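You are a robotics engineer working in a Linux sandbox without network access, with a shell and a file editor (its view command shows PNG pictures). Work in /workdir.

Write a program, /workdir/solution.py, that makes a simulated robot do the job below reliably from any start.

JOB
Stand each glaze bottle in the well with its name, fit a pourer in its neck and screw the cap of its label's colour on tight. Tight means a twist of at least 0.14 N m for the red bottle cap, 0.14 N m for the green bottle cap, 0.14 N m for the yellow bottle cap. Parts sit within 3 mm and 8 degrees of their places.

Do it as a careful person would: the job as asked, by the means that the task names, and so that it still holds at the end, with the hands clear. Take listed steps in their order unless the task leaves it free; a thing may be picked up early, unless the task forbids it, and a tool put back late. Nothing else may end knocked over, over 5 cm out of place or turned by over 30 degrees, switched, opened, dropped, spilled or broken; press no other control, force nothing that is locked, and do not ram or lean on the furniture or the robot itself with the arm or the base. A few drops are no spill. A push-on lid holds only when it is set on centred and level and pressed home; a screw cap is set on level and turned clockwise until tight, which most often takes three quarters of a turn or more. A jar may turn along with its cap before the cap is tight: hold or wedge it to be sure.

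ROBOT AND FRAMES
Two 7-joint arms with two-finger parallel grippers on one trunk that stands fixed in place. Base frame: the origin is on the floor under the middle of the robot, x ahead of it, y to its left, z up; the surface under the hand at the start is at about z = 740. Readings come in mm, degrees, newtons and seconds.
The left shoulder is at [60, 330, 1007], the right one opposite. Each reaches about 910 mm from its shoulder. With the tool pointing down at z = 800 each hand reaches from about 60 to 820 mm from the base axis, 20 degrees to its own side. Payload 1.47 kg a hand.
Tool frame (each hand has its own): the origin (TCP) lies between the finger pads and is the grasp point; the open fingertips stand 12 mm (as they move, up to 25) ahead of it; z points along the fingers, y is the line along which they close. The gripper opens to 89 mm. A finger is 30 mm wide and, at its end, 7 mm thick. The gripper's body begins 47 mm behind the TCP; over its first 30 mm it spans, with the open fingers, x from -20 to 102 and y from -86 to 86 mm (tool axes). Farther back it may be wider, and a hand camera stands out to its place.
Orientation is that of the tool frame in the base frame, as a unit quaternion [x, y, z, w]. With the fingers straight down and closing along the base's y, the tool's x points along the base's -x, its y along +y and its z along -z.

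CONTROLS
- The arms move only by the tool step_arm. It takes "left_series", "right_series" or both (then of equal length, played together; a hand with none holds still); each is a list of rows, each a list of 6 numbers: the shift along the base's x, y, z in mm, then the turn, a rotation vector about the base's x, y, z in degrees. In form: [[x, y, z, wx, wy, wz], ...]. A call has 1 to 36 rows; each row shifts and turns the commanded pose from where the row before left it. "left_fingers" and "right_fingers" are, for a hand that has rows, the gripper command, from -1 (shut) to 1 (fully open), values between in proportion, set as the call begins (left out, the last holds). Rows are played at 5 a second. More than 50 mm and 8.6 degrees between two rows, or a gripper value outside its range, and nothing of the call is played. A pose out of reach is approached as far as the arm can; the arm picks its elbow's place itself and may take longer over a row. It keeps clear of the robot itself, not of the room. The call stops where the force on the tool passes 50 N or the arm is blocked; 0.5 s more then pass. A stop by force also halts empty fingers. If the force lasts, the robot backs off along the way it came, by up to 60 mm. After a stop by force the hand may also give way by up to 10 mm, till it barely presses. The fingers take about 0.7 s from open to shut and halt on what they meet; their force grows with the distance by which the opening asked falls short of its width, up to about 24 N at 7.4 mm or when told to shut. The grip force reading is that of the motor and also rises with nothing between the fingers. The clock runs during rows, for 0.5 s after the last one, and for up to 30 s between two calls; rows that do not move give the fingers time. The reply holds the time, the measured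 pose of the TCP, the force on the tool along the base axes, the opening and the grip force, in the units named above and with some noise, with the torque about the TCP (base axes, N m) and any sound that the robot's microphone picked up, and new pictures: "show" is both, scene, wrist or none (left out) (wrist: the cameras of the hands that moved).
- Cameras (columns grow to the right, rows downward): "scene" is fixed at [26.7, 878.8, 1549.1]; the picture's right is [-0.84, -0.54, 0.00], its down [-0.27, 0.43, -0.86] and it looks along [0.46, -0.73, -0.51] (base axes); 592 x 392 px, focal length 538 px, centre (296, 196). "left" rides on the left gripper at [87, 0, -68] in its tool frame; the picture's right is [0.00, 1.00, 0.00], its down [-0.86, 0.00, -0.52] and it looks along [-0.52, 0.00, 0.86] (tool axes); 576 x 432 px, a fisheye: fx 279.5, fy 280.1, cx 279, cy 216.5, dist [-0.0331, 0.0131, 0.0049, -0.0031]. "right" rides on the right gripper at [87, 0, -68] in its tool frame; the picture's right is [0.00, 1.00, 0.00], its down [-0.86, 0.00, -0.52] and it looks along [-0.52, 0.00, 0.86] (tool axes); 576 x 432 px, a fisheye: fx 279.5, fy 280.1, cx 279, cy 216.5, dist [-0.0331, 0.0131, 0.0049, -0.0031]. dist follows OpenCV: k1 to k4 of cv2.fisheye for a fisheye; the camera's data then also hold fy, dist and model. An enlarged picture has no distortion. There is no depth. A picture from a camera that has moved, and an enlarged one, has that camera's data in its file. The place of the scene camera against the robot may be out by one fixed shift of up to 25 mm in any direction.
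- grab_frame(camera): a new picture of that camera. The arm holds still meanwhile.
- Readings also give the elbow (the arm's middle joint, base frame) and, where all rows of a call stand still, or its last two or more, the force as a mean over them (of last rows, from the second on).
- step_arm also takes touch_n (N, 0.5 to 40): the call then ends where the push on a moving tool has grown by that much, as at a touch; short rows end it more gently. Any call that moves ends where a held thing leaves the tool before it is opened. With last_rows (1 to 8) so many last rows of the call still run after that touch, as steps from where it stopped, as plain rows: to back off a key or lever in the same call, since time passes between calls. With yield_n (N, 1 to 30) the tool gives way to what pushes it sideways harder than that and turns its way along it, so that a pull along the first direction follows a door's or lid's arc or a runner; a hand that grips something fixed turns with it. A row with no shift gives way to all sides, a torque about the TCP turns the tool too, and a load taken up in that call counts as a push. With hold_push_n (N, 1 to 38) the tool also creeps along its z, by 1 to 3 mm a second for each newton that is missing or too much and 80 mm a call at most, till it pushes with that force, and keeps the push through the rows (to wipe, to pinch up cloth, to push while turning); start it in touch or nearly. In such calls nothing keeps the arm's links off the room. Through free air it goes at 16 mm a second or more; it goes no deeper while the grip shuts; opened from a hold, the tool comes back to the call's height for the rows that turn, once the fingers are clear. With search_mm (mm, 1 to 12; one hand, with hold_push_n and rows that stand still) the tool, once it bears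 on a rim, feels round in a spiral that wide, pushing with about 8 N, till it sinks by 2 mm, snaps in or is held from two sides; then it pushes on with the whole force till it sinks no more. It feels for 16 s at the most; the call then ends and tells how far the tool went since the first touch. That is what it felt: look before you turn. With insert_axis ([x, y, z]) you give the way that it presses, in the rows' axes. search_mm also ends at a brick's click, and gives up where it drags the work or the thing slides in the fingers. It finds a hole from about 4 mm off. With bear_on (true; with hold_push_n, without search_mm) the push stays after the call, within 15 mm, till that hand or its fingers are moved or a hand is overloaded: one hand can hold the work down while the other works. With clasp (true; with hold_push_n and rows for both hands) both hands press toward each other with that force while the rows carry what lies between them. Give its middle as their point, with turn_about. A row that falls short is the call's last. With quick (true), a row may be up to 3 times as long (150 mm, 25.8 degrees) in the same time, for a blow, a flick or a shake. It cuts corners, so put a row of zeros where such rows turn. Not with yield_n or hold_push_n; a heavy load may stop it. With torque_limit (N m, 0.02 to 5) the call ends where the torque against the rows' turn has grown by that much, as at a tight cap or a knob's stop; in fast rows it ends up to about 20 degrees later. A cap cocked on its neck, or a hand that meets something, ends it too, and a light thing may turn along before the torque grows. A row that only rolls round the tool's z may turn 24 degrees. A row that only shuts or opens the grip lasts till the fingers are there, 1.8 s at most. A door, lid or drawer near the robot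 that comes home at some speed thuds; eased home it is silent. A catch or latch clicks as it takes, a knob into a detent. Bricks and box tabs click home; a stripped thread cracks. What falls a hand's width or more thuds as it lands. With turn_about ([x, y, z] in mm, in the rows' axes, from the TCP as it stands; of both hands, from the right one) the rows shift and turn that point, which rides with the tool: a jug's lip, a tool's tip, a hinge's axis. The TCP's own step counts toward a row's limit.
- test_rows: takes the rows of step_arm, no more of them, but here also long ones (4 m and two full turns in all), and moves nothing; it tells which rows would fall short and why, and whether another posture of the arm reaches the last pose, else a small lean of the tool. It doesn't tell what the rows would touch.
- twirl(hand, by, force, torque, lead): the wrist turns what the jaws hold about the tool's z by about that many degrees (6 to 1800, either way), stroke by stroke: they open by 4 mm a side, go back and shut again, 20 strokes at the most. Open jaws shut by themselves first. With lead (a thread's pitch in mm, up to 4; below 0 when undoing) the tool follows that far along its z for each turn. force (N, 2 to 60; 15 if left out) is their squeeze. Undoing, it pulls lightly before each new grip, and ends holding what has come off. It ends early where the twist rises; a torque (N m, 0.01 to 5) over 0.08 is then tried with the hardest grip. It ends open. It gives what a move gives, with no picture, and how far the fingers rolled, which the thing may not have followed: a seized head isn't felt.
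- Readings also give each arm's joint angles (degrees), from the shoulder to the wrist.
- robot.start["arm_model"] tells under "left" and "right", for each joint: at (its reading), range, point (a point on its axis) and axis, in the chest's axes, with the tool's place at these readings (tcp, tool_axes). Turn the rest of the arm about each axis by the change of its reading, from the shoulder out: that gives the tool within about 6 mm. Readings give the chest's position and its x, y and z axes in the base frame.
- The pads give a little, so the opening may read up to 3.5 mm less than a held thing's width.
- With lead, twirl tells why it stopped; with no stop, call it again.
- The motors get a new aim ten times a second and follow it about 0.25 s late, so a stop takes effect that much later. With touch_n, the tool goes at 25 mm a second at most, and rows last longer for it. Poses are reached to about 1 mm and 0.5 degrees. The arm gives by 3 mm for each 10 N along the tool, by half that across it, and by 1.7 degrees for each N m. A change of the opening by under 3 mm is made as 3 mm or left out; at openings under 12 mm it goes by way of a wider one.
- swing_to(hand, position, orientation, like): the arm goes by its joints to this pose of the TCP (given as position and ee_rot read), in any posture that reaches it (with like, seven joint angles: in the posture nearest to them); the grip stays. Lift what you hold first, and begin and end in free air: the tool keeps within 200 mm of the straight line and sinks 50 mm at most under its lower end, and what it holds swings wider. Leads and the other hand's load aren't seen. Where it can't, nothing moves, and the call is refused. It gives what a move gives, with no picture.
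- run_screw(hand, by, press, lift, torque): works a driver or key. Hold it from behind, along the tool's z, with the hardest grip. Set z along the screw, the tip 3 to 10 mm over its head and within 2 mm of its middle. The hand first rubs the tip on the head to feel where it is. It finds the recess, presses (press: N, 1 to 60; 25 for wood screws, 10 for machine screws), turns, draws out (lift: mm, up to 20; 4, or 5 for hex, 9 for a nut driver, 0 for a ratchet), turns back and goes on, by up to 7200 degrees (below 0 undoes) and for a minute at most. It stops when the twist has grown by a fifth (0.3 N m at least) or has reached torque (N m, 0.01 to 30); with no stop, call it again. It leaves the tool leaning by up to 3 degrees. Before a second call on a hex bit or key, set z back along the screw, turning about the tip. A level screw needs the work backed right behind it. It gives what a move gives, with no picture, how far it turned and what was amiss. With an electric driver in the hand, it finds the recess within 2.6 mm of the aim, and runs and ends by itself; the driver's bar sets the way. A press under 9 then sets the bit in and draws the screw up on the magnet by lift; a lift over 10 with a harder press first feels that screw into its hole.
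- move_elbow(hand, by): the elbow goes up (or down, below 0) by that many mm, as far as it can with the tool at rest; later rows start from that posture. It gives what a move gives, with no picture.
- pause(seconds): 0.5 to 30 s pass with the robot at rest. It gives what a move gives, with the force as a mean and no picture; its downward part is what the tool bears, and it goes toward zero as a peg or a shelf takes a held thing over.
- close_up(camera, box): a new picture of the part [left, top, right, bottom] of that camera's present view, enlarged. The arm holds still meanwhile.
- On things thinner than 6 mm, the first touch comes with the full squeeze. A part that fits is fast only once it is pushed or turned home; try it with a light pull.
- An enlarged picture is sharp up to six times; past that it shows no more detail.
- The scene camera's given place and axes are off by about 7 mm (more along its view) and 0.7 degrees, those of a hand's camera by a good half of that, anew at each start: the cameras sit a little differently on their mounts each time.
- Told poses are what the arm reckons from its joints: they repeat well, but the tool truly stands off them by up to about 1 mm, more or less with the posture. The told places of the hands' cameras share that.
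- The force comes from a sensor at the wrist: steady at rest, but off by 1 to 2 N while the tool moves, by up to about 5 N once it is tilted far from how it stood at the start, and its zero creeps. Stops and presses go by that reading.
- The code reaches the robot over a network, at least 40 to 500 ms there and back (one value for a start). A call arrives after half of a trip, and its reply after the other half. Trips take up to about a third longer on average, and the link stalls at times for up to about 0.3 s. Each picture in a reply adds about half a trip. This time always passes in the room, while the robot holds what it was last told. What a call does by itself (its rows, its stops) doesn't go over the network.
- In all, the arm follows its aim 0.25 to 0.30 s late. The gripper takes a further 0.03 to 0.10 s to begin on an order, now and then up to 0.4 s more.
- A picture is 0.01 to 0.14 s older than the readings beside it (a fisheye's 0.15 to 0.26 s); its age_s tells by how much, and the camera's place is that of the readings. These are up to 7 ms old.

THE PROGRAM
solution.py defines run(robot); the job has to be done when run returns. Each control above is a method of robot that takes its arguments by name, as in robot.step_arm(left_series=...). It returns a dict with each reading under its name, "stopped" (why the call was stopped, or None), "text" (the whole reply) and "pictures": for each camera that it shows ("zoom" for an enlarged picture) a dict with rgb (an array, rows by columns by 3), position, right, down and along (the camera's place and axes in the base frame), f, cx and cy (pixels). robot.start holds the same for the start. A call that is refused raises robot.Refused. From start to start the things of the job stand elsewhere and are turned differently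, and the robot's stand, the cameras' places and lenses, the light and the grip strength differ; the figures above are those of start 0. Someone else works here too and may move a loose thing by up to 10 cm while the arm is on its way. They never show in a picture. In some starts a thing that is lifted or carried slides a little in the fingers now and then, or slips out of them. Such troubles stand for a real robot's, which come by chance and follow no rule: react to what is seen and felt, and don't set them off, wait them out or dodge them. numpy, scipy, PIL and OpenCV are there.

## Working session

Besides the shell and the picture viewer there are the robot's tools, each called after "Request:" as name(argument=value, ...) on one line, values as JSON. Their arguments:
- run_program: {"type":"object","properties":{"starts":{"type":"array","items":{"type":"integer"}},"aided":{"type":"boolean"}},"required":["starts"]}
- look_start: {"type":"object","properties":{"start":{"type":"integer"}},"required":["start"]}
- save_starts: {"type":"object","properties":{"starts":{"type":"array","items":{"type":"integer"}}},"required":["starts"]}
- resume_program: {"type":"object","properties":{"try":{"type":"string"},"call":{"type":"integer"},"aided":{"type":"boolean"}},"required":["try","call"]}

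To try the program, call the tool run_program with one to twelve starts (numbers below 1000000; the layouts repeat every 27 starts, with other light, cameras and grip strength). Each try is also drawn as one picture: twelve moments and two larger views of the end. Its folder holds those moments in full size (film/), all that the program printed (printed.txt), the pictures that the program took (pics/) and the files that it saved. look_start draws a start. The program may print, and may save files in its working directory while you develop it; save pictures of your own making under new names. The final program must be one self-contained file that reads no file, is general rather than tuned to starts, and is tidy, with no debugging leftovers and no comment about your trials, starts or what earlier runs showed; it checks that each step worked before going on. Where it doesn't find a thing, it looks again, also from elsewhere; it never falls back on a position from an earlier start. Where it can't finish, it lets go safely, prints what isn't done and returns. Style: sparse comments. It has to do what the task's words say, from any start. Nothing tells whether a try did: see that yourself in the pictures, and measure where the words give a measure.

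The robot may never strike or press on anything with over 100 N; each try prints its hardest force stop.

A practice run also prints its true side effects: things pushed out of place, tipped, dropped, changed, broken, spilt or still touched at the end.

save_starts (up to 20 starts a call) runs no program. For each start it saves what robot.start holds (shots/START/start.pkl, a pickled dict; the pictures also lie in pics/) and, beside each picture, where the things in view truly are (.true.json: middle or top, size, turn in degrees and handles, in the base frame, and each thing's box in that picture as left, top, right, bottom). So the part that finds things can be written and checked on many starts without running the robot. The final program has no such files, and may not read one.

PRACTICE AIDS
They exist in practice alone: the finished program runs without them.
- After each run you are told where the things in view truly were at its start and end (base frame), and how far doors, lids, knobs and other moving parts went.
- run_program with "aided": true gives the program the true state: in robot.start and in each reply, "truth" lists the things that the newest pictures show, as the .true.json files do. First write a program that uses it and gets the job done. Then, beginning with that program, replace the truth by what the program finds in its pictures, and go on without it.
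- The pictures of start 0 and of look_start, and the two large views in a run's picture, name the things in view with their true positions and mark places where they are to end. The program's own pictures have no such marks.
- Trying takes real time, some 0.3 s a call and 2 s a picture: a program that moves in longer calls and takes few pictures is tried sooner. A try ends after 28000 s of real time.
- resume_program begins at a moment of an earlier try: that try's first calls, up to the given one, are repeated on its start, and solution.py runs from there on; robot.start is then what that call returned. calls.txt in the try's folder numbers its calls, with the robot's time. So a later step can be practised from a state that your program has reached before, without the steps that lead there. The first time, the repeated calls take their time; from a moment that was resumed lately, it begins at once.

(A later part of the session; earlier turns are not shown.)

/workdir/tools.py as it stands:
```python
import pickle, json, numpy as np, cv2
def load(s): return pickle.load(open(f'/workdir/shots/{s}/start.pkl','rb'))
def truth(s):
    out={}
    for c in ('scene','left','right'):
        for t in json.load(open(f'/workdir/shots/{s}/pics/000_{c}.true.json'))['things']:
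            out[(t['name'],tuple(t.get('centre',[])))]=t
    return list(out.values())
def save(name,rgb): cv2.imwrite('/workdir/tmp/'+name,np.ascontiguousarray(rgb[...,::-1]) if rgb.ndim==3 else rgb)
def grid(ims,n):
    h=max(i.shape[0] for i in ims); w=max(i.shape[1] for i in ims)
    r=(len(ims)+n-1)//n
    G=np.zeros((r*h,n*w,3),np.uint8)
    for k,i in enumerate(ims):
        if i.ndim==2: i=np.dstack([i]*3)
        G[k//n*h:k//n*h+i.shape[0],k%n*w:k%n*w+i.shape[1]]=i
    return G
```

View /workdir/tmp/scene0.png

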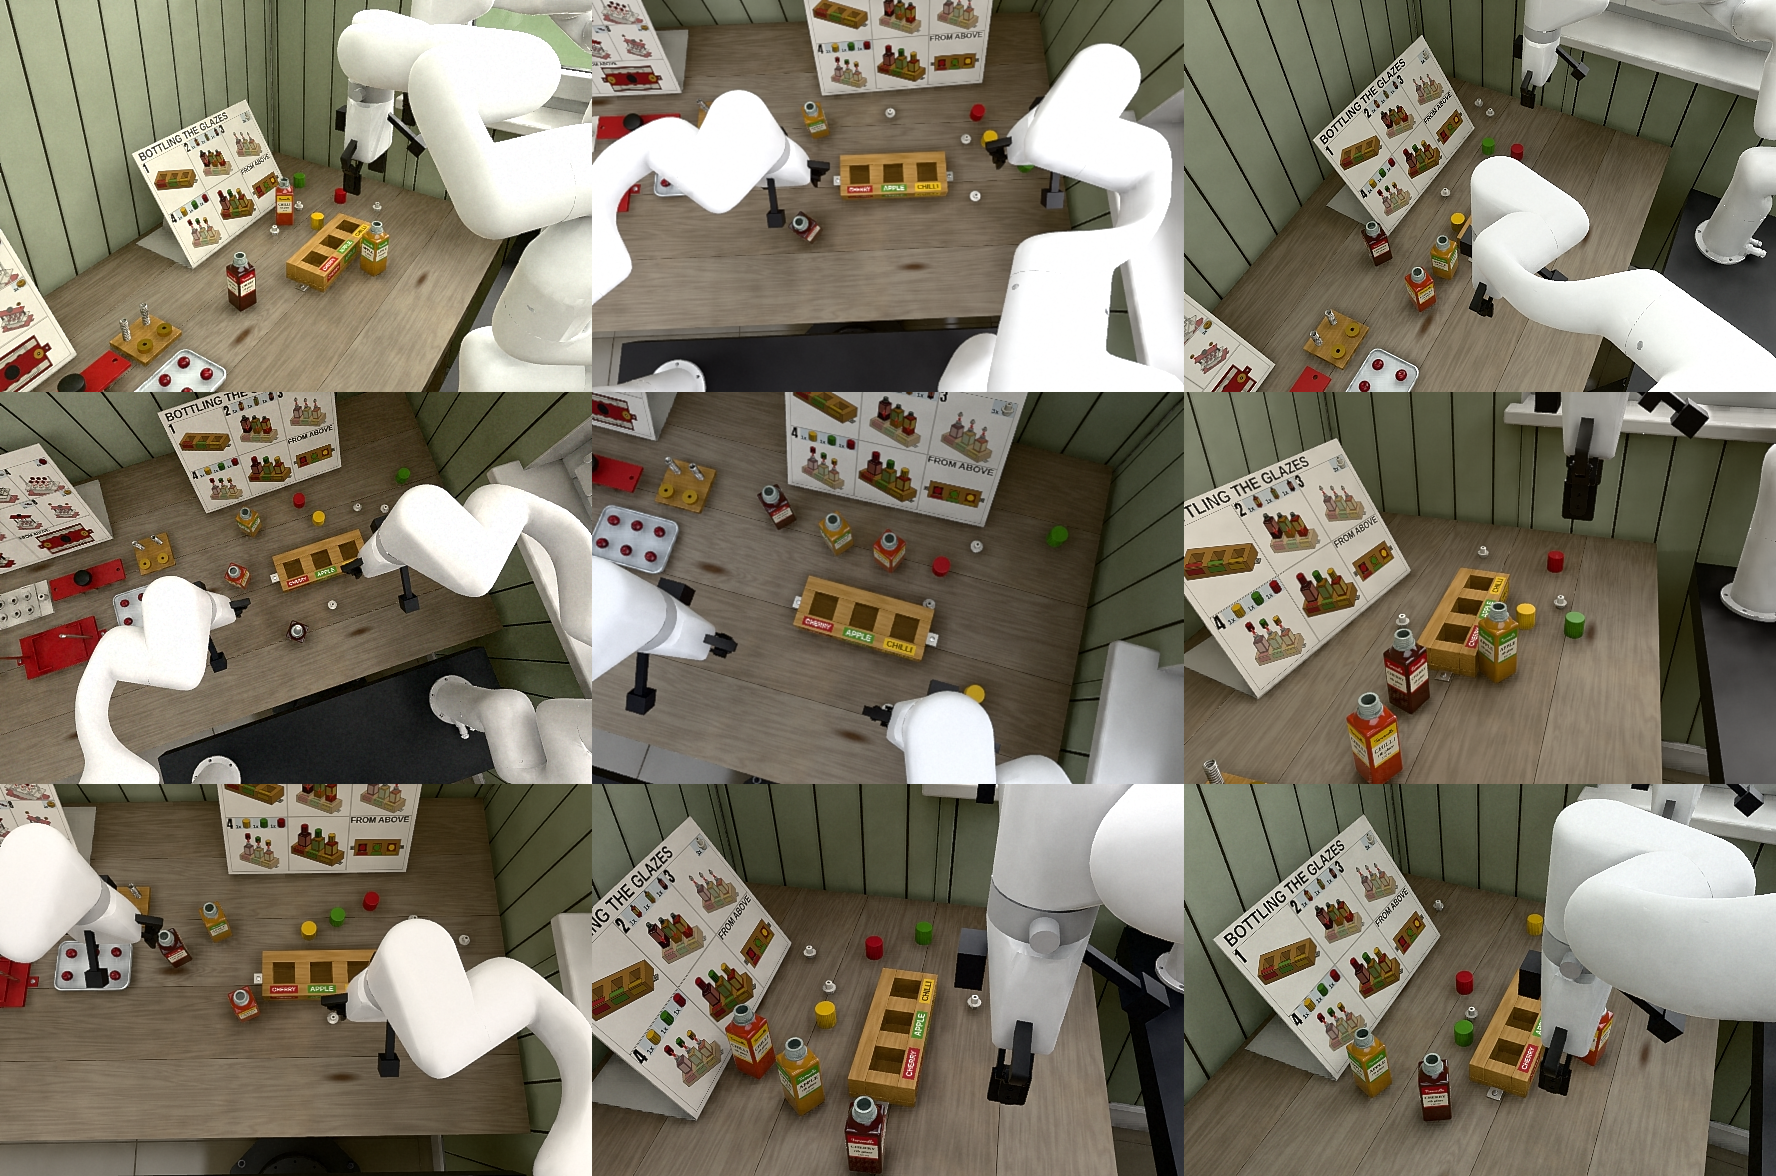

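View /workdir/tmp/scene9.png

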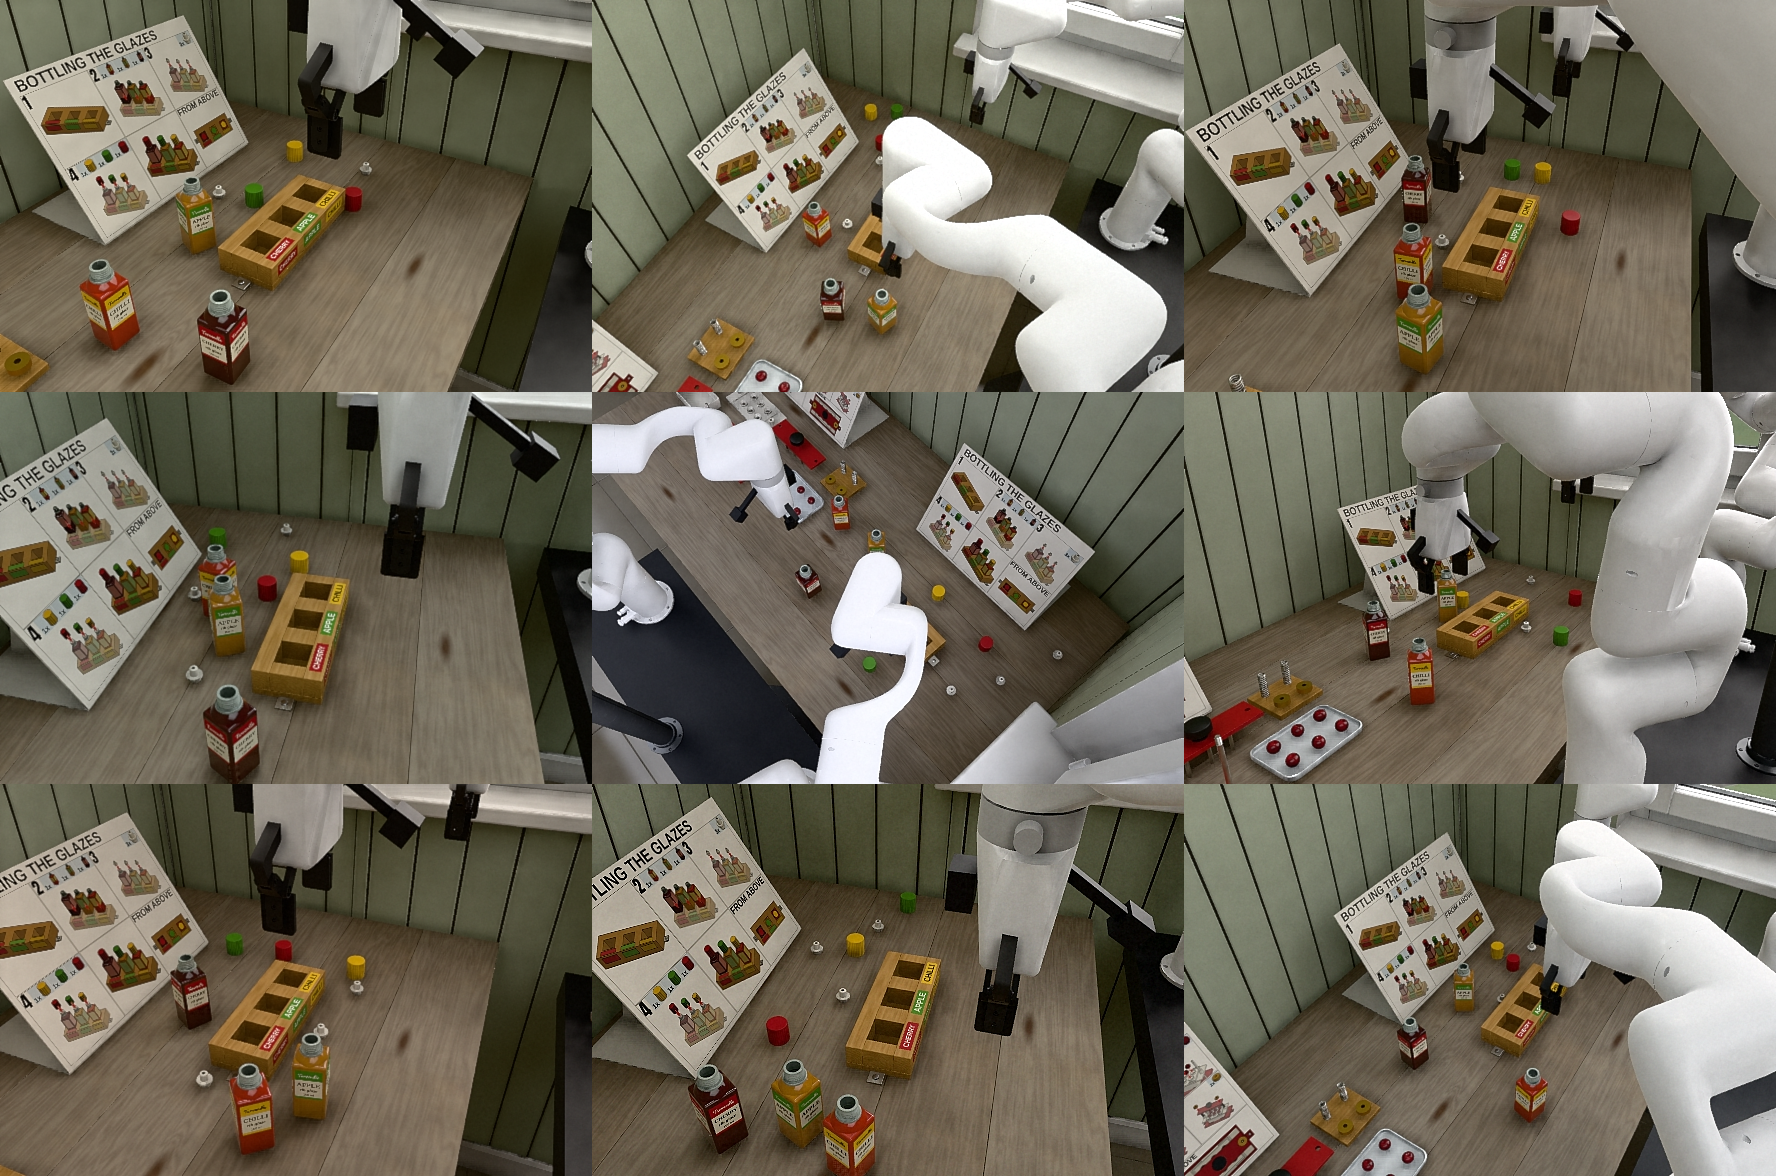

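View /workdir/tmp/scene18.png

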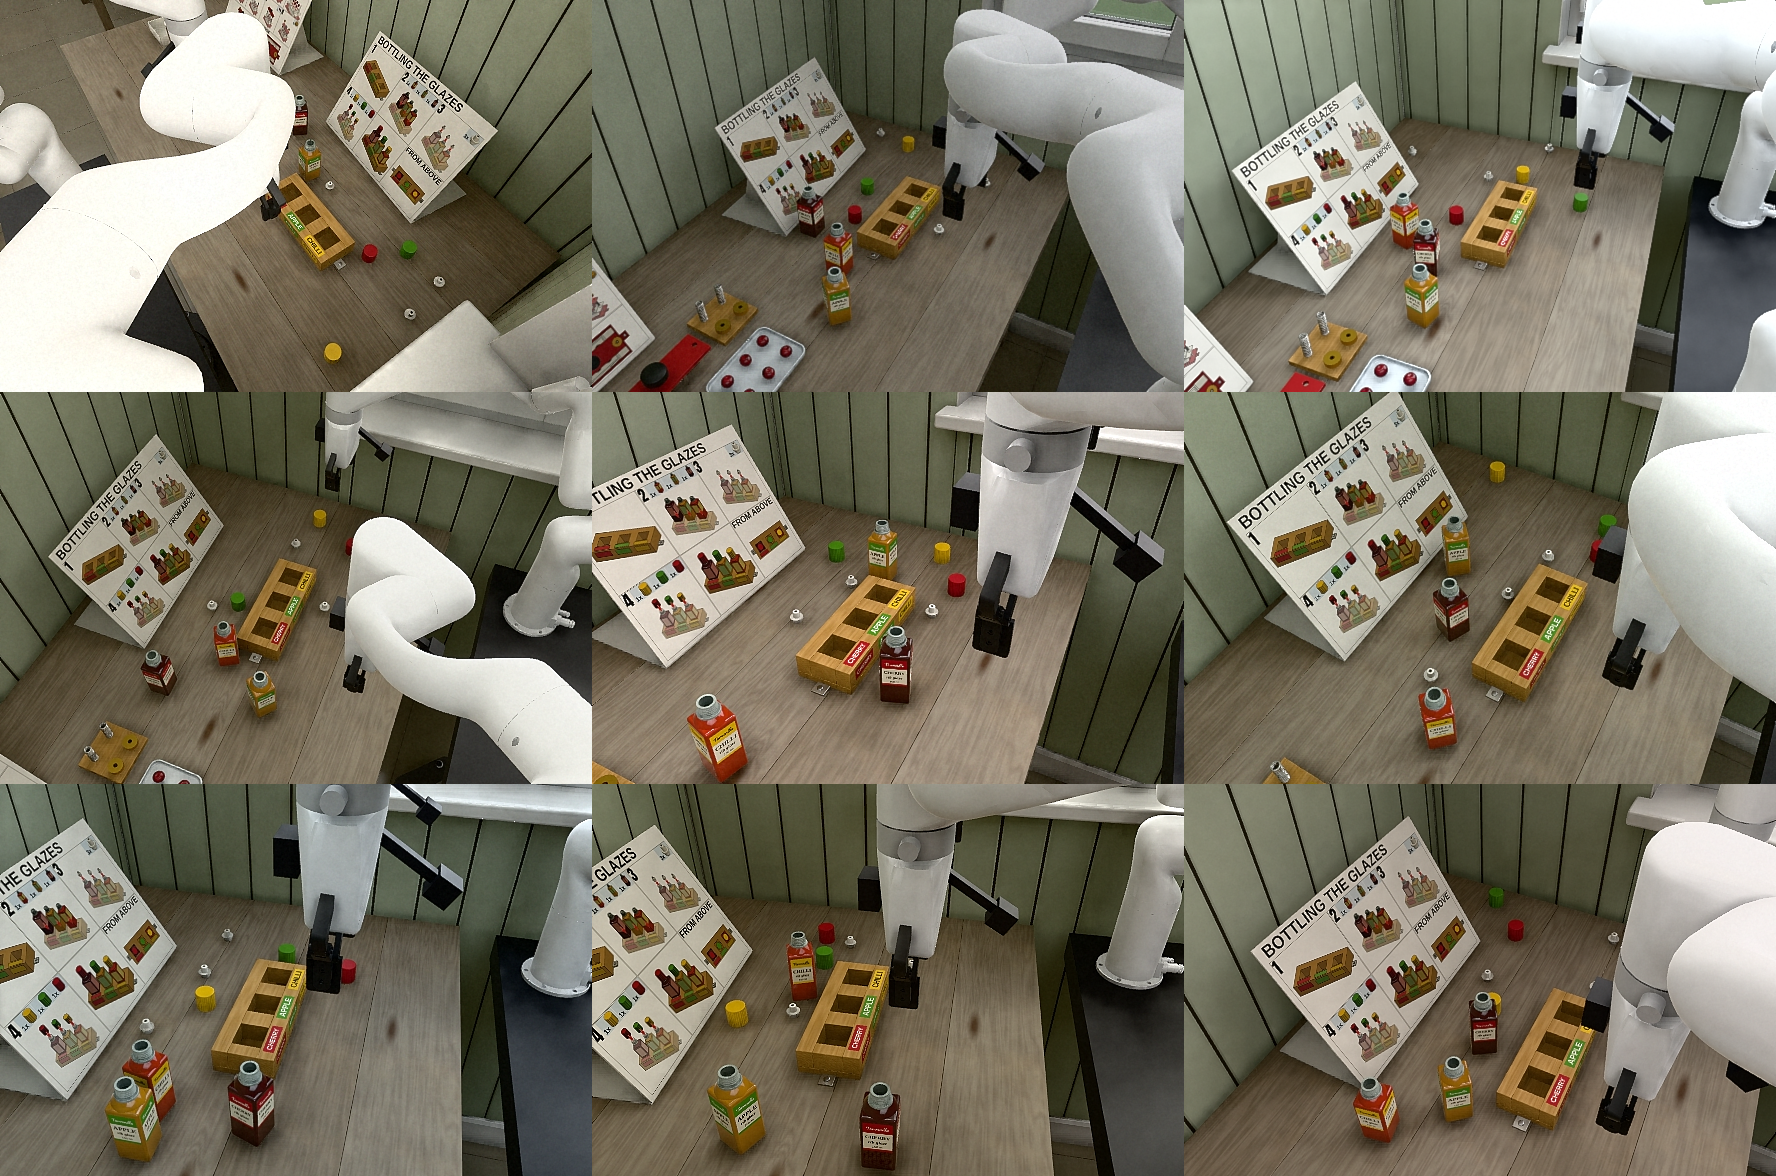

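```bash
cd /workdir; python3 -c "
from tools import *
save(f'r0.png',grid([load(s)['pictures']['right']['rgb'] for s in range(1,10)],3))
save(f'l0.png',grid([load(s)['pictures']['left']['rgb'] for s in range(1,10)],3))
for s in range(0,40,3):
    d=load(s)
    for c in ('left','right'):
        p=d['pictures'][c]
        from scipy.spatial.transform import Rotation as R
        Rm=R.from_quat(d[c+'_ee_rot']).as_matrix()
        print(s,c,p['rgb'].shape,p['f'],p.get('fy'),p['cx'],p['cy'],p.get('dist'),p.get('model'),(Rm.T@(p['position']-d[c+'_position'])).round(1),(Rm.T@p['along']).round(3),(Rm.T@p['right']).round(3), d[c+'_joint angles'])
"
```

```text
0 left (432, 576, 3) 279.5 280.1 279.0 216.5 [-0.0331  0.0131  0.0049 -0.0031] fisheye [ 86.6   0.6 -67.5] [-0.517 -0.     0.856] [0. 1. 0.] [57.4, -17.3, -18.0, 114.8, -5.3, 81.7, -139.2]
0 right (432, 576, 3) 279.5 280.1 279.0 216.5 [-0.0331  0.0131  0.0049 -0.0031] fisheye [ 86.7  -0.9 -68.1] [-0.518  0.001  0.856] [ 0.     1.    -0.001] [78.7, -34.8, -43.8, 117.3, -23.3, 89.5, -139.4]
3 left (432, 576, 3) 279.5 280.1 279.0 216.5 [-0.0331  0.0131  0.0049 -0.0031] fisheye [ 86.2  -0.5 -67.5] [-0.518 -0.002  0.856] [-0.     1.     0.002] [39.2, -13.3, -13.9, 124.8, -3.4, 68.3, -153.0]
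3 right (432, 576, 3) 279.5 280.1 279.0 216.5 [-0.0331  0.0131  0.0049 -0.0031] fisheye [ 86.7   1.  -68.5] [-0.517 -0.001  0.856] [-0.     1.     0.001] [82.8, -27.8, -48.2, 117.1, -20.6, 82.7, -139.2]
6 left (432, 576, 3) 279.5 280.1 279.0 216.5 [-0.0331  0.0131  0.0049 -0.0031] fisheye [ 87.2  -0.2 -67.5] [-0.517  0.001  0.856] [ 0.     1.    -0.001] [119.0, -32.3, -96.9, 100.0, -32.7, 77.8, -151.4]
6 right (432, 576, 3) 279.5 280.1 279.0 216.5 [-0.0331  0.0131  0.0049 -0.0031] fisheye [ 85.9   0.1 -68.3] [-0.518  0.001  0.855] [-0.     1.    -0.001] [54.3, -9.8, -24.9, 117.4, -4.4, 71.7, -149.0]
9 left (432, 576, 3) 279.5 280.1 279.0 216.5 [-0.0331  0.0131  0.0049 -0.0031] fisheye [ 86.9   0.4 -67.6] [-0.52  -0.001  0.854] [-0.001  1.     0.   ] [38.1, -14.5, -1.0, 111.0, -0.2, 83.5, -142.8]
9 right (432, 576, 3) 279.5 280.1 279.0 216.5 [-0.0331  0.0131  0.0049 -0.0031] fisheye [ 85.7  -0.5 -68.7] [-0.519 -0.001  0.855] [-0.001  1.     0.001] [-76.8, 26.4, 98.3, 110.8, -27.5, 75.2, -150.0]
12 left (432, 576, 3) 279.5 280.1 279.0 216.5 [-0.0331  0.0131  0.0049 -0.0031] fisheye [ 87.2   0.  -67.6] [-0.516  0.001  0.856] [0.002 1.    0.   ] [51.9, -11.1, -22.8, 112.2, -4.4, 78.2, -149.6]
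12 right (432, 576, 3) 279.5 280.1 279.0 216.5 [-0.0331  0.0131  0.0049 -0.0031] fisheye [ 85.3   0.1 -68.9] [-0.516  0.001  0.856] [ 0.001  1.    -0.   ] [-64.6, -37.3, 53.2, 124.6, 29.4, 81.1, 157.1]
15 left (432, 576, 3) 279.5 280.1 279.0 216.5 [-0.0331  0.0131  0.0049 -0.0031] fisheye [ 86.9  -0.2 -67.7] [-0.516  0.     0.856] [-0.001  1.    -0.001] [14.2, 2.9, 15.4, 91.8, -0.7, 85.4, -150.4]
15 right (432, 576, 3) 279.5 280.1 279.0 216.5 [-0.0331  0.0131  0.0049 -0.0031] fisheye [ 87.    0.4 -67.8] [-0.516  0.     0.857] [-0.002  1.    -0.001] [73.8, -43.8, -40.9, 124.3, -27.0, 91.5, -139.2]
18 left (432, 576, 3) 279.5 280.1 279.0 216.5 [-0.0331  0.0131  0.0049 -0.0031] fisheye [ 86.2   0.5 -67.4] [-0.518 -0.001  0.856] [-0.001  1.     0.   ] [39.0, -17.9, -15.1, 121.7, -4.7, 75.6, -154.2]
18 right (432, 576, 3) 279.5 280.1 279.0 216.5 [-0.0331  0.0131  0.0049 -0.0031] fisheye [ 87.6  -0.3 -68.5] [-0.518 -0.     0.856] [-0.  1.  0.] [60.3, -23.3, -21.8, 118.6, -8.5, 83.2, -138.8]
21 left (432, 576, 3) 279.5 280.1 279.0 216.5 [-0.0331  0.0131  0.0049 -0.0031] fisheye [ 86.7   0.3 -67.3] [-0.517 -0.     0.856] [0.001 1.    0.001] [59.4, -23.5, -21.2, 120.4, -8.4, 81.9, -139.1]
21 right (432, 576, 3) 279.5 280.1 279.0 216.5 [-0.0331  0.0131  0.0049 -0.0031] fisheye [ 86.5  -1.  -68.2] [-0.515  0.     0.857] [0.001 1.    0.   ] [107.8, -41.5, -86.1, 99.8, -41.6, 85.1, -152.7]
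24 left (432, 576, 3) 279.5 280.1 279.0 216.5 [-0.0331  0.0131  0.0049 -0.0031] fisheye [ 87.2   0.1 -67.7] [-0.515 -0.001  0.857] [-0.001  1.     0.001] [39.2, -15.5, -13.8, 114.4, -3.6, 80.6, -153.6]
24 right (432, 576, 3) 279.5 280.1 279.0 216.5 [-0.0331  0.0131  0.0049 -0.0031] fisheye [ 85.8  -0.4 -68.6] [-0.516 -0.002  0.856] [-0.001  1.     0.001] [42.7, -8.2, -13.6, 114.1, -2.0, 73.9, -150.2]
27 left (432, 576, 3) 279.5 280.1 279.0 216.5 [-0.0331  0.0131  0.0049 -0.0031] fisheye [ 86.8  -0.4 -67.5] [-0.516 -0.001  0.856] [-0.     1.     0.001] [52.8, -18.7, -14.8, 115.6, -4.7, 82.5, -140.6]
27 right (432, 576, 3) 279.5 280.1 279.0 216.5 [-0.0331  0.0131  0.0049 -0.0031] fisheye [ 86.    0.6 -68.6] [-0.516  0.     0.857] [0.001 1.    0.   ] [79.7, -35.2, -43.7, 115.2, -23.6, 91.7, -139.2]
30 left (432, 576, 3) 279.5 280.1 279.0 216.5 [-0.0331  0.0131  0.0049 -0.0031] fisheye [ 86.7   0.2 -67.7] [-0.517  0.001  0.856] [ 0.001  1.    -0.   ] [32.9, -6.8, -3.9, 115.7, -0.5, 71.1, -150.7]
30 right (432, 576, 3) 279.5 280.1 279.0 216.5 [-0.0331  0.0131  0.0049 -0.0031] fisheye [ 86.2  -0.7 -68.3] [-0.517  0.002  0.856] [ 0.002  1.    -0.001] [82.3, -28.1, -47.2, 115.1, -20.3, 85.0, -139.5]
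33 left (432, 576, 3) 279.5 280.1 279.0 216.5 [-0.0331  0.0131  0.0049 -0.0031] fisheye [ 82.   -0.5 -59.8] [-0.517  0.     0.856] [0.001 1.    0.001] [37.2, -21.0, -14.7, 116.8, -5.3, 83.7, -155.9]
33 right (432, 576, 3) 279.5 280.1 279.0 216.5 [-0.0331  0.0131  0.0049 -0.0031] fisheye [ 86.2   1.  -68.6] [-0.518  0.     0.856] [0.001 1.    0.   ] [61.9, -23.3, -35.1, 125.1, -13.6, 74.7, -147.3]
36 left (432, 576, 3) 279.5 280.1 279.0 216.5 [-0.0331  0.0131  0.0049 -0.0031] fisheye [ 86.7  -0.6 -67.4] [-0.518  0.001  0.855] [ 0.001  1.    -0.   ] [47.9, -10.7, -19.2, 113.5, -3.6, 76.6, -150.2]
36 right (432, 576, 3) 279.5 280.1 279.0 216.5 [-0.0331  0.0131  0.0049 -0.0031] fisheye [ 86.2   0.6 -68.3] [-0.519 -0.     0.855] [-0.  1.  0.] [74.3, -28.9, -61.1, 122.9, -26.0, 73.6, -155.8]
39 left (432, 576, 3) 279.5 280.1 279.0 216.5 [-0.0331  0.0131  0.0049 -0.0031] fisheye [ 85.8   0.1 -67.3] [-0.517  0.001  0.856] [ 0.002  1.    -0.001] [42.5, -13.1, -4.0, 109.3, -0.9, 83.7, -141.3]
39 right (432, 576, 3) 279.5 280.1 279.0 216.5 [-0.0331  0.0131  0.0049 -0.0031] fisheye [ 87.5   0.5 -68.6] [-0.517  0.001  0.856] [-0.001  1.    -0.002] [81.4, -29.0, -46.1, 114.3, -20.7, 87.1, -139.9]
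```

View /workdir/tmp/r0.png

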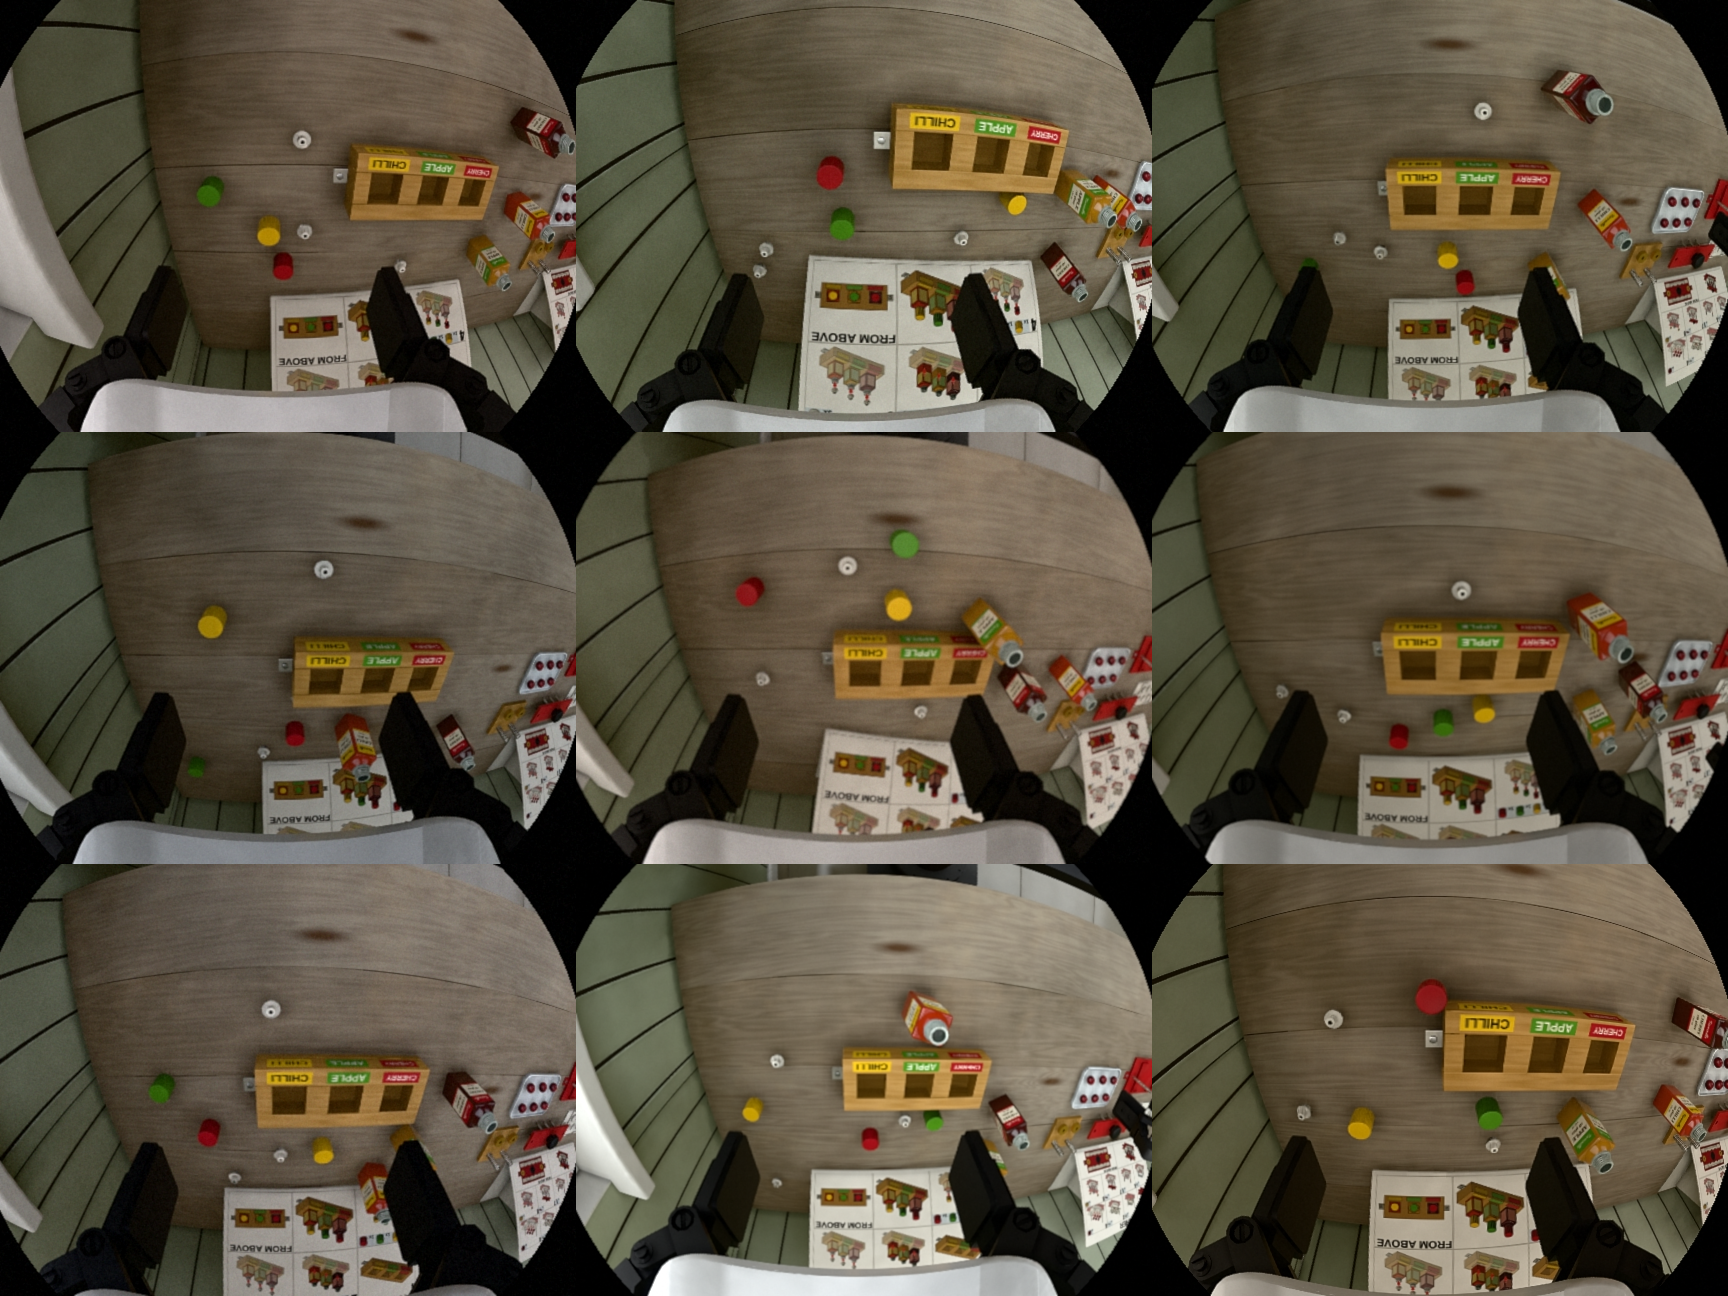

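Request:
look_start(start=23)

```text
clock: 0.0
left_position: [390.1, -33.5, 1093.1]
left_ee_rot: [0.0, 1.0, 0.0, 0.0]
left_wrist_force: [0.0, 0.0, 0.0]
left_moment: [0.0, 0.0, 0.0]
left_width: 88.9
left_grasp_force: 0.0
left_joint angles: [42.6, 2.8, 5.3, 93.0, -0.2, 84.2, -132.1]
left_elbow: [105.1, 281.0, 1297.0]
right_position: [472.2, -449.6, 1101.2]
right_ee_rot: [-0.001, 1.0, 0.0, 0.0]
right_wrist_force: [0.0, 0.0, 0.0]
right_moment: [0.0, 0.0, 0.0]
right_width: 88.9
right_grasp_force: 0.1
right_joint angles: [-62.6, -12.7, 40.6, 104.8, 8.3, 84.9, 156.5]
right_elbow: [79.1, -290.8, 1302.0]
chest position: [0.0, 0.2, 1007.0]
chest axes: [[1.0, 0.0004, 0.0], [-0.0004, 1.0, 0.0], [0.0, 0.0, 1.0]]
pictures: runs/003_start23/pics/000_scene.png, runs/003_start23/pics/000_right.png, runs/003_start23/pics/000_left.png
```

View /workdir/runs/003_start23/pics/000_right.png

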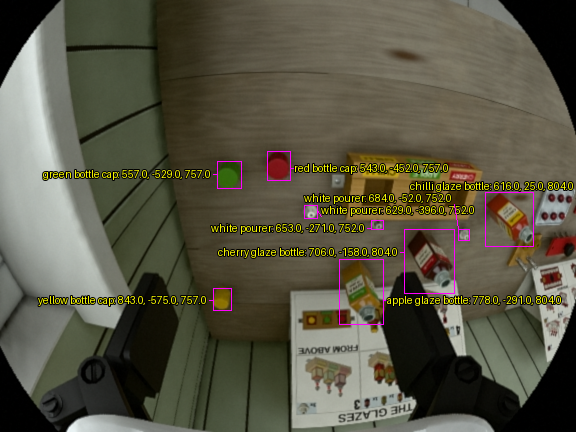

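View /workdir/runs/003_start23/pics/000_scene.png

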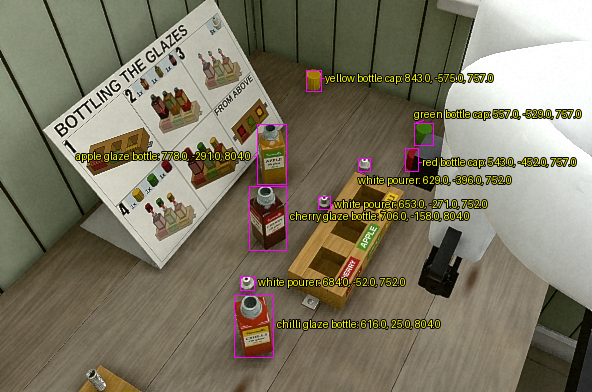

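```bash
cd /workdir; cat > base.py <<'E'
import numpy as np, pickle, time, os
from scipy.spatial.transform import Rotation as Rot
def aim(h, tilt=0.0):
    a=np.radians(h)
    R=np.array([[np.cos(a),np.sin(a),0],[np.sin(a),-np.cos(a),0],[0,0,-1]])
    return R@Rot.from_euler('y',tilt,degrees=True).as_matrix()
class B:
    def __init__(s,robot):
        s.r=robot; s.last=robot.start; s.n=0; s.log=[]
    def call(s,name,**k):
        t=time.time()
        r=getattr(s.r,name)(**k)
        if 'left_position' in r: s.last=r
        if r.get('stopped'): print('STOPPED',name,r['stopped'])
        if r.get('pictures'):
            s.log.append((name,k.get('camera'),dict(s.last,pictures=r['pictures'],truth=r.get('truth'))))
        return r
    def dump(s): pickle.dump(s.log,open('log.pkl','wb'))
    def pose(s,h): return np.array(s.last[h+'_position']),Rot.from_quat(s.last[h+'_ee_rot']).as_matrix()
    def move(s,h,p=None,R=None,step=40,g=None,**k):
        p0,R0=s.pose(h)
        d=np.zeros(3) if p is None else np.array(p)-p0
        w=np.zeros(3) if R is None else Rot.from_matrix(R@R0.T).as_rotvec(degrees=True)
        n=int(max(1,np.ceil(np.linalg.norm(d)/step),np.ceil(np.linalg.norm(w)/8)))
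        rows=[list(map(float,np.r_[d,w]/n))]*n
        if g is not None: k[h+'_fingers']=g
        return s.call('step_arm',**{h+'_series':rows},**k)
    def swing(s,h,p,R,like):
        return s.call('swing_to',hand=h,position=list(map(float,p)),orientation=list(map(float,Rot.from_matrix(R).as_quat())),like=like)
    def zoom(s,h,P,half=48):
        pic=s.call('grab_frame',camera=h)['pictures'][h]
        u,v=proj(pic,np.array([P],float))[0]
        return s.call('close_up',camera=h,box=[int(u-half),int(v-half*.75),int(u+half),int(v+half*.75)])
    def st(s,h,tag=''):
        r=s.last; print(tag,r['clock'],r[h+'_position'],'F',r[h+'_wrist_force'],'M',r[h+'_moment'],'w',r[h+'_width'],r[h+'_grasp_force'],r[h+'_joint angles'])
def proj(c,P):
    q=(P-c['position'])@np.array([c['right'],c['down'],c['along']]).T
    if c.get('model')=='fisheye':
        r=np.hypot(q[...,0],q[...,1])+1e-9; t=np.arctan2(r,q[...,2]); k=c['dist']
        d=t*(1+k[0]*t**2+k[1]*t**4+k[2]*t**6+k[3]*t**8)/r
    else: d=1/q[...,2]
    return np.stack([c['cx']+c['f']*d*q[...,0],c['cy']+c.get('fy',c['f'])*d*q[...,1]],-1)
E
cat base.py > solution.py; cat >> solution.py <<'E'
def run(robot):
    b=B(robot); print(os.getcwd(), os.listdir('.')); print(robot.start.get('truth'))
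    h='right'
    r=b.call('close_up',camera='scene',box=[120,90,300,270]); print(r['text'], {k:(v if k!='rgb' else v.shape) for k,v in r['pictures']['zoom'].items()}, list(r))
    r=b.swing('left',[400,330,1050],aim(0),[0,-10,0,110,0,80,0]); b.st('left'); print(r['text'])
    b.swing(h,[430,-300,1000],aim(0),[0,-10,0,110,0,80,0]); b.st(h)
    b.move(h,[500,-200,1050],aim(0,25)); b.st(h)
    r=b.zoom(h,[520,-120,780],100); print(r['text'], {k:(v if k!='rgb' else v.shape) for k,v in r['pictures']['zoom'].items()}, list(r))
    b.move(h,[600,-130,1030],aim(0,60)); b.st(h)
    b.zoom(h,[850,-100,870],160)
    b.move(h,[500,-300,1000],aim(0,0)); b.st(h)
    b.move(h,[525,-323,830],aim(0,0)); b.st(h)
    b.zoom(h,[525,-323,752])
    b.move(h,[525,-323,790],aim(0,0)); b.st(h)
    b.zoom(h,[525,-323,752])
    b.move(h,[545,-323,770],aim(0,0)); b.st(h)
    b.zoom(h,[525,-323,752])
    b.move(h,[545,-323,830]); b.move(h,[636,-312,830]);b.zoom(h,[636,-312,757],60)
    b.move(h,[500,-330,1000]); b.move(h,[500,-330,1050],aim(90,-20)); b.st(h); b.call('grab_frame',camera=h)
    b.move(h,[600,-300,950],aim(90,-20)); b.st(h); b.call('grab_frame',camera=h)
    h='left'
    b.move(h,[606,185,950],aim(-16)); b.st(h); b.zoom(h,[606,185,830],80)
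    b.move(h,[606,185,870],aim(-16)); b.st(h); b.zoom(h,[606,185,850],70)
    b.move(h,[606,185,950],aim(-16)); b.move(h,[606,300,900],aim(74,-30)); b.st(h); b.zoom(h,[606,185,820],100)
    b.zoom(h,[606,185,855],48)
    b.move(h,[500,300,1000],aim(0,0))
    b.dump()
E
```

```text
(no output)
```

Request:
run_program(starts=[0], aided=true)

```text
start 0: the program crashed; ended at 8 s after 9 calls; force stops 0; side effects: none; picture: runs/004_start0/film.png
truly, at the start (base frame, mm): cherry glaze bottle middle [606.0, 185.0, 804.0], turned -16.0 degrees; white pourer middle [699.0, -72.0, 752.0], turned -61.0 degrees; apple glaze bottle middle [419.0, -77.0, 804.0], turned 162.0 degrees; white pourer middle [712.0, -209.0, 752.0], turned -163.0 degrees; chilli glaze bottle middle [712.0, -137.0, 804.0], turned -55.0 degrees; white pourer middle [525.0, -323.0, 752.0], turned 59.0 degrees; red bottle cap middle [636.0, -312.0, 757.0], turned -153.0 degrees; green bottle cap middle [785.0, -327.0, 757.0], turned 59.0 degrees; yellow bottle cap middle [624.0, -162.0, 757.0], turned 22.0 degrees
truly, at the end (base frame, mm): cherry glaze bottle middle [606.0, 185.0, 804.0], turned -16.0 degrees; white pourer middle [699.0, -72.0, 752.0], turned -61.0 degrees; apple glaze bottle middle [419.0, -77.0, 804.0], turned 162.0 degrees; white pourer middle [712.0, -209.0, 752.0], turned -163.0 degrees; chilli glaze bottle middle [712.0, -137.0, 804.0], turned -55.0 degrees; white pourer middle [525.0, -323.0, 752.0], turned 59.0 degrees; red bottle cap middle [636.0, -312.0, 757.0], turned -153.0 degrees; green bottle cap middle [785.0, -327.0, 757.0], turned 59.0 degrees; yellow bottle cap middle [624.0, -162.0, 757.0], turned 22.0 degrees; ripe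 cherry middle [533.0, 388.0, 754.0], turned -115.0 degrees; ripe cherry middle [533.0, 441.0, 754.0], turned 178.0 degrees; ripe cherry middle [587.0, 390.0, 754.0], turned 44.0 degrees; ripe cherry middle [534.0, 493.0, 754.0], turned 111.0 degrees; shallow cherry dish middle [560.0, 440.0, 746.0], turned -90.0 degrees; ripe cherry middle [587.0, 439.0, 754.0], turned -23.0 degrees; ripe cherry middle [585.0, 490.0, 754.0], turned -90.0 degrees
8]
left_elbow: [-27.2, 332.8, 1292.1]
right_position: [406.4, -220.6, 1089.8]
right_ee_rot: [-0.002, 1.0, -0.001, -0.001]
right_wrist_force: [0.1, -0.1, 0.0]
right_moment: [0.01, 0.02, 0.0]
right_width: 88.8
right_grasp_force: 0.0
right_joint angles: [78.7, -34.8, -43.8, 117.3, -23.3, 89.5, -139.4]
right_elbow: [69.2, -470.9, 1268.8]
chest position: [0.0, 0.1, 1007.1]
chest axes: [[1.0, 0.0, 0.0], [0.0, 1.0, 0.0], [0.0, 0.0, 1.0]]
STOPPED swing_to stopped (right hand): the arm was blocked; the commanded pose is now the measured one
 5.1 [405.2, -227.3, 1091.1] F [0.2, -0.3, 0.1] M [0.03, 0.04, 0.01] w 88.8 0.1 [69.6, -32.9, -38.2, 119.1, -20.6, 87.0, -121.5]
STOPPED step_arm stopped in row 3 (right hand): the arm was blocked (forearm on something outside); the commanded pose is now the measured one
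 6.1 [409.6, -225.8, 1088.7] F [0.3, 0.3, 0.5] M [-0.05, 0.03, 0.01] w 88.8 0.0 [67.8, -32.3, -38.0, 119.5, -19.0, 85.1, -115.6]
2.14 times; it has an f, cx and cy of its own {'position': array([ 331.7, -186.1, 1156.2]), 'right': array([0.485 , 0.8739, 0.0341]), 'down': array([ 0.7346, -0.4282,  0.5264]), 'along': array([ 0.4745, -0.2302, -0.8496]), 'f': 597.2, 'cx': 20.8, 'cy': 462.7, 'age_s': 0.237, 'rgb': (576, 576, 3)} ['stopped', 'text', '2.14 times; it has an f, cx and cy of its own', 'truth', 'pictures']
STOPPED step_arm stopped in row 3 (right hand): the arm was blocked (forearm on something outside); the commanded pose is now the measured one
 8.2 [421.7, -213.6, 1085.1] F [0.2, 0.1, 0.6] M [-0.04, 0.02, 0.01] w 88.8 0.0 [62.5, -30.5, -36.0, 121.1, -14.3, 78.6, -111.0]
Traceback (most recent call last):
  File "solution.py", line 52, in run
    b.zoom(h,[850,-100,870],160)
    ~~~~~~^^^^^^^^^^^^^^^^^^^^^^
  File "solution.py", line 33, in zoom
    return s.call('close_up',camera=h,box=[int(u-half),int(v-half*.75),int(u+half),int(v+half*.75)])
           ~~~~~~^^^^^^^^^^^^^^^^^^^^^^^^^^^^^^^^^^^^^^^^^^^^^^^^^^^^^^^^^^^^^^^^^^^^^^^^^^^^^^^^^^^
  File "solution.py", line 12, in call
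    r=getattr(s.r,name)(**k)
Refused: 604 is not a number from 0 to 576
```

```bash
cd /workdir; ls -R runs/004_start0; cut -c1-400 runs/004_start0/printed.txt | head -30; cut -c1-300 runs/004_start0/calls.txt
```

```text
runs/004_start0:
calls.txt
film
film.png
pics
printed.txt
solution.py

runs/004_start0/film:
00_0s.png
01_0s.png
02_0s.png
03_5s.png
04_5s.png
05_5s.png
06_5s.png
07_5s.png
08_5s.png
09_8s.png
10_8s.png
11_8s.png

runs/004_start0/pics:
000_left.json
000_left.png
000_right.json
000_right.png
000_scene.json
000_scene.png
001_zoom.json
001_zoom.png
006_right.json
006_right.png
007_zoom.json
007_zoom.png
009_right.json
009_right.png
/workdir/runs/004_start0 ['.link', 'solution.py', 'printed.txt', 'pics']
[{'name': 'cherry glaze bottle', 'centre': [606.0, 185.0, 804.0], 'size': [46.0, 46.0, 128.0], 'yaw': -16.0, 'tilt': 0, 'foot_top_z': [740.0, 868.0]}, {'name': 'white pourer', 'centre': [699.0, -72.0, 752.0], 'size': [24.0, 24.0, 24.0], 'yaw': -61.0, 'tilt': 0, 'foot_top_z': [740.0, 764.0]}, {'name': 'apple glaze bottle', 'centre': [419.0, -77.0, 804.0], 'size': [46.0, 46.0, 128.0], 'yaw': 162.0, 
2.18 times; it has an f, cx and cy of its own {'position': array([  26.7,  878.8, 1549.1]), 'right': array([-0.8434, -0.5373,  0.    ]), 'down': array([-0.2732,  0.4288, -0.8611]), 'along': array([ 0.4627, -0.7262, -0.5085]), 'f': 1172.7, 'cx': 483.3, 'cy': 230.8, 'age_s': 0.072, 'rgb': (392, 592, 3)} ['stopped', 'text', '2.18 times; it has an f, cx and cy of its own', 'truth', 'pictures']
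 3.6 [400.0, 330.2, 1050.2] F [-0.2, 0.0, 0.3] M [0.01, -0.03, 0.0] w 88.8 0.0 [1.5, -27.1, -1.1, 128.9, -0.6, 78.3, 0.8]
clock: 3.6
left_position: [400.0, 330.2, 1050.2]
left_ee_rot: [1.0, 0.002, -0.002, -0.001]
left_wrist_force: [-0.2, 0.0, 0.3]
left_moment: [0.01, -0.03, 0.0]
left_width: 88.8
left_grasp_force: 0.0
left_joint angles: [1.5, -27.1, -1.1, 128.9, -0.6, 78.3, 0.8]
left_elbow: [-27.2, 332.8, 1292.1]
right_position: [406.4, -220.6, 1089.8]
right_ee_rot: [-0.002, 1.0, -0.001, -0.001]
right_wrist_force: [0.1, -0.1, 0.0]
right_moment: [0.01, 0.02, 0.0]
right_width: 88.8
right_grasp_force: 0.0
right_joint angles: [78.7, -34.8, -43.8, 117.3, -23.3, 89.5, -139.4]
right_elbow: [69.2, -470.9, 1268.8]
chest position: [0.0, 0.1, 1007.1]
chest axes: [[1.0, 0.0, 0.0], [0.0, 1.0, 0.0], [0.0, 0.0, 1.0]]
STOPPED swing_to stopped (right hand): the arm was blocked; the commanded pose is now the measured one
 5.1 [405.2, -227.3, 1091.1] F [0.2, -0.3, 0.1] M [0.03, 0.04, 0.01] w 88.8 0.1 [69.6, -32.9, -38.2, 119.1, -20.6, 87.0, -121.5]
STOPPED step_arm stopped in row 3 (right hand): the arm was blocked (forearm on something outside); the commanded pose is now the measured one
 6.1 [409.6, -225.8, 1088.7] F [0.3, 0.3, 0.5] M [-0.05, 0.03, 0.01] w 88.8 0.0 [67.8, -32.3, -38.0, 119.5, -19.0, 85.1, -115.6]
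2.14 times; it has an f, cx and cy of its own {'position': array([ 331.7, -186.1, 1156.2]), 'right': array([0.485 , 0.8739, 0.0341]), 'down': array([ 0.7346, -0.4282,  0.5264]), 'along': array([ 0.4745, -0.2302, -0.8496]), 'f': 597.2, 'cx': 20.8, 'cy': 462.7, 'age_s': 0.237, 'rgb': (576, 576, 3)} ['stopped', 'text', '2.14 times; it has an f, cx and cy of its own', 'truth', 'pictures']
STOPPED step_arm stopped in row 3 (right hand): the arm was blocked (forearm on something outside); the commanded pose is now the measured one
 8.2 [421.7, -213.6, 1085.1] F [0.2, 0.1, 0.6] M [-0.04, 0.02, 0.01] w 88.8 0.0 [62.5, -30.5, -36.0, 121.1, -14.3, 78.6, -111.0]
1 0.1 s close_up
2 3.6 s swing_to
3 5.1 s swing_to
4 6.1 s step_arm
5 6.2 s grab_frame
6 6.2 s close_up
7 8.2 s step_arm
8 8.2 s grab_frame
```

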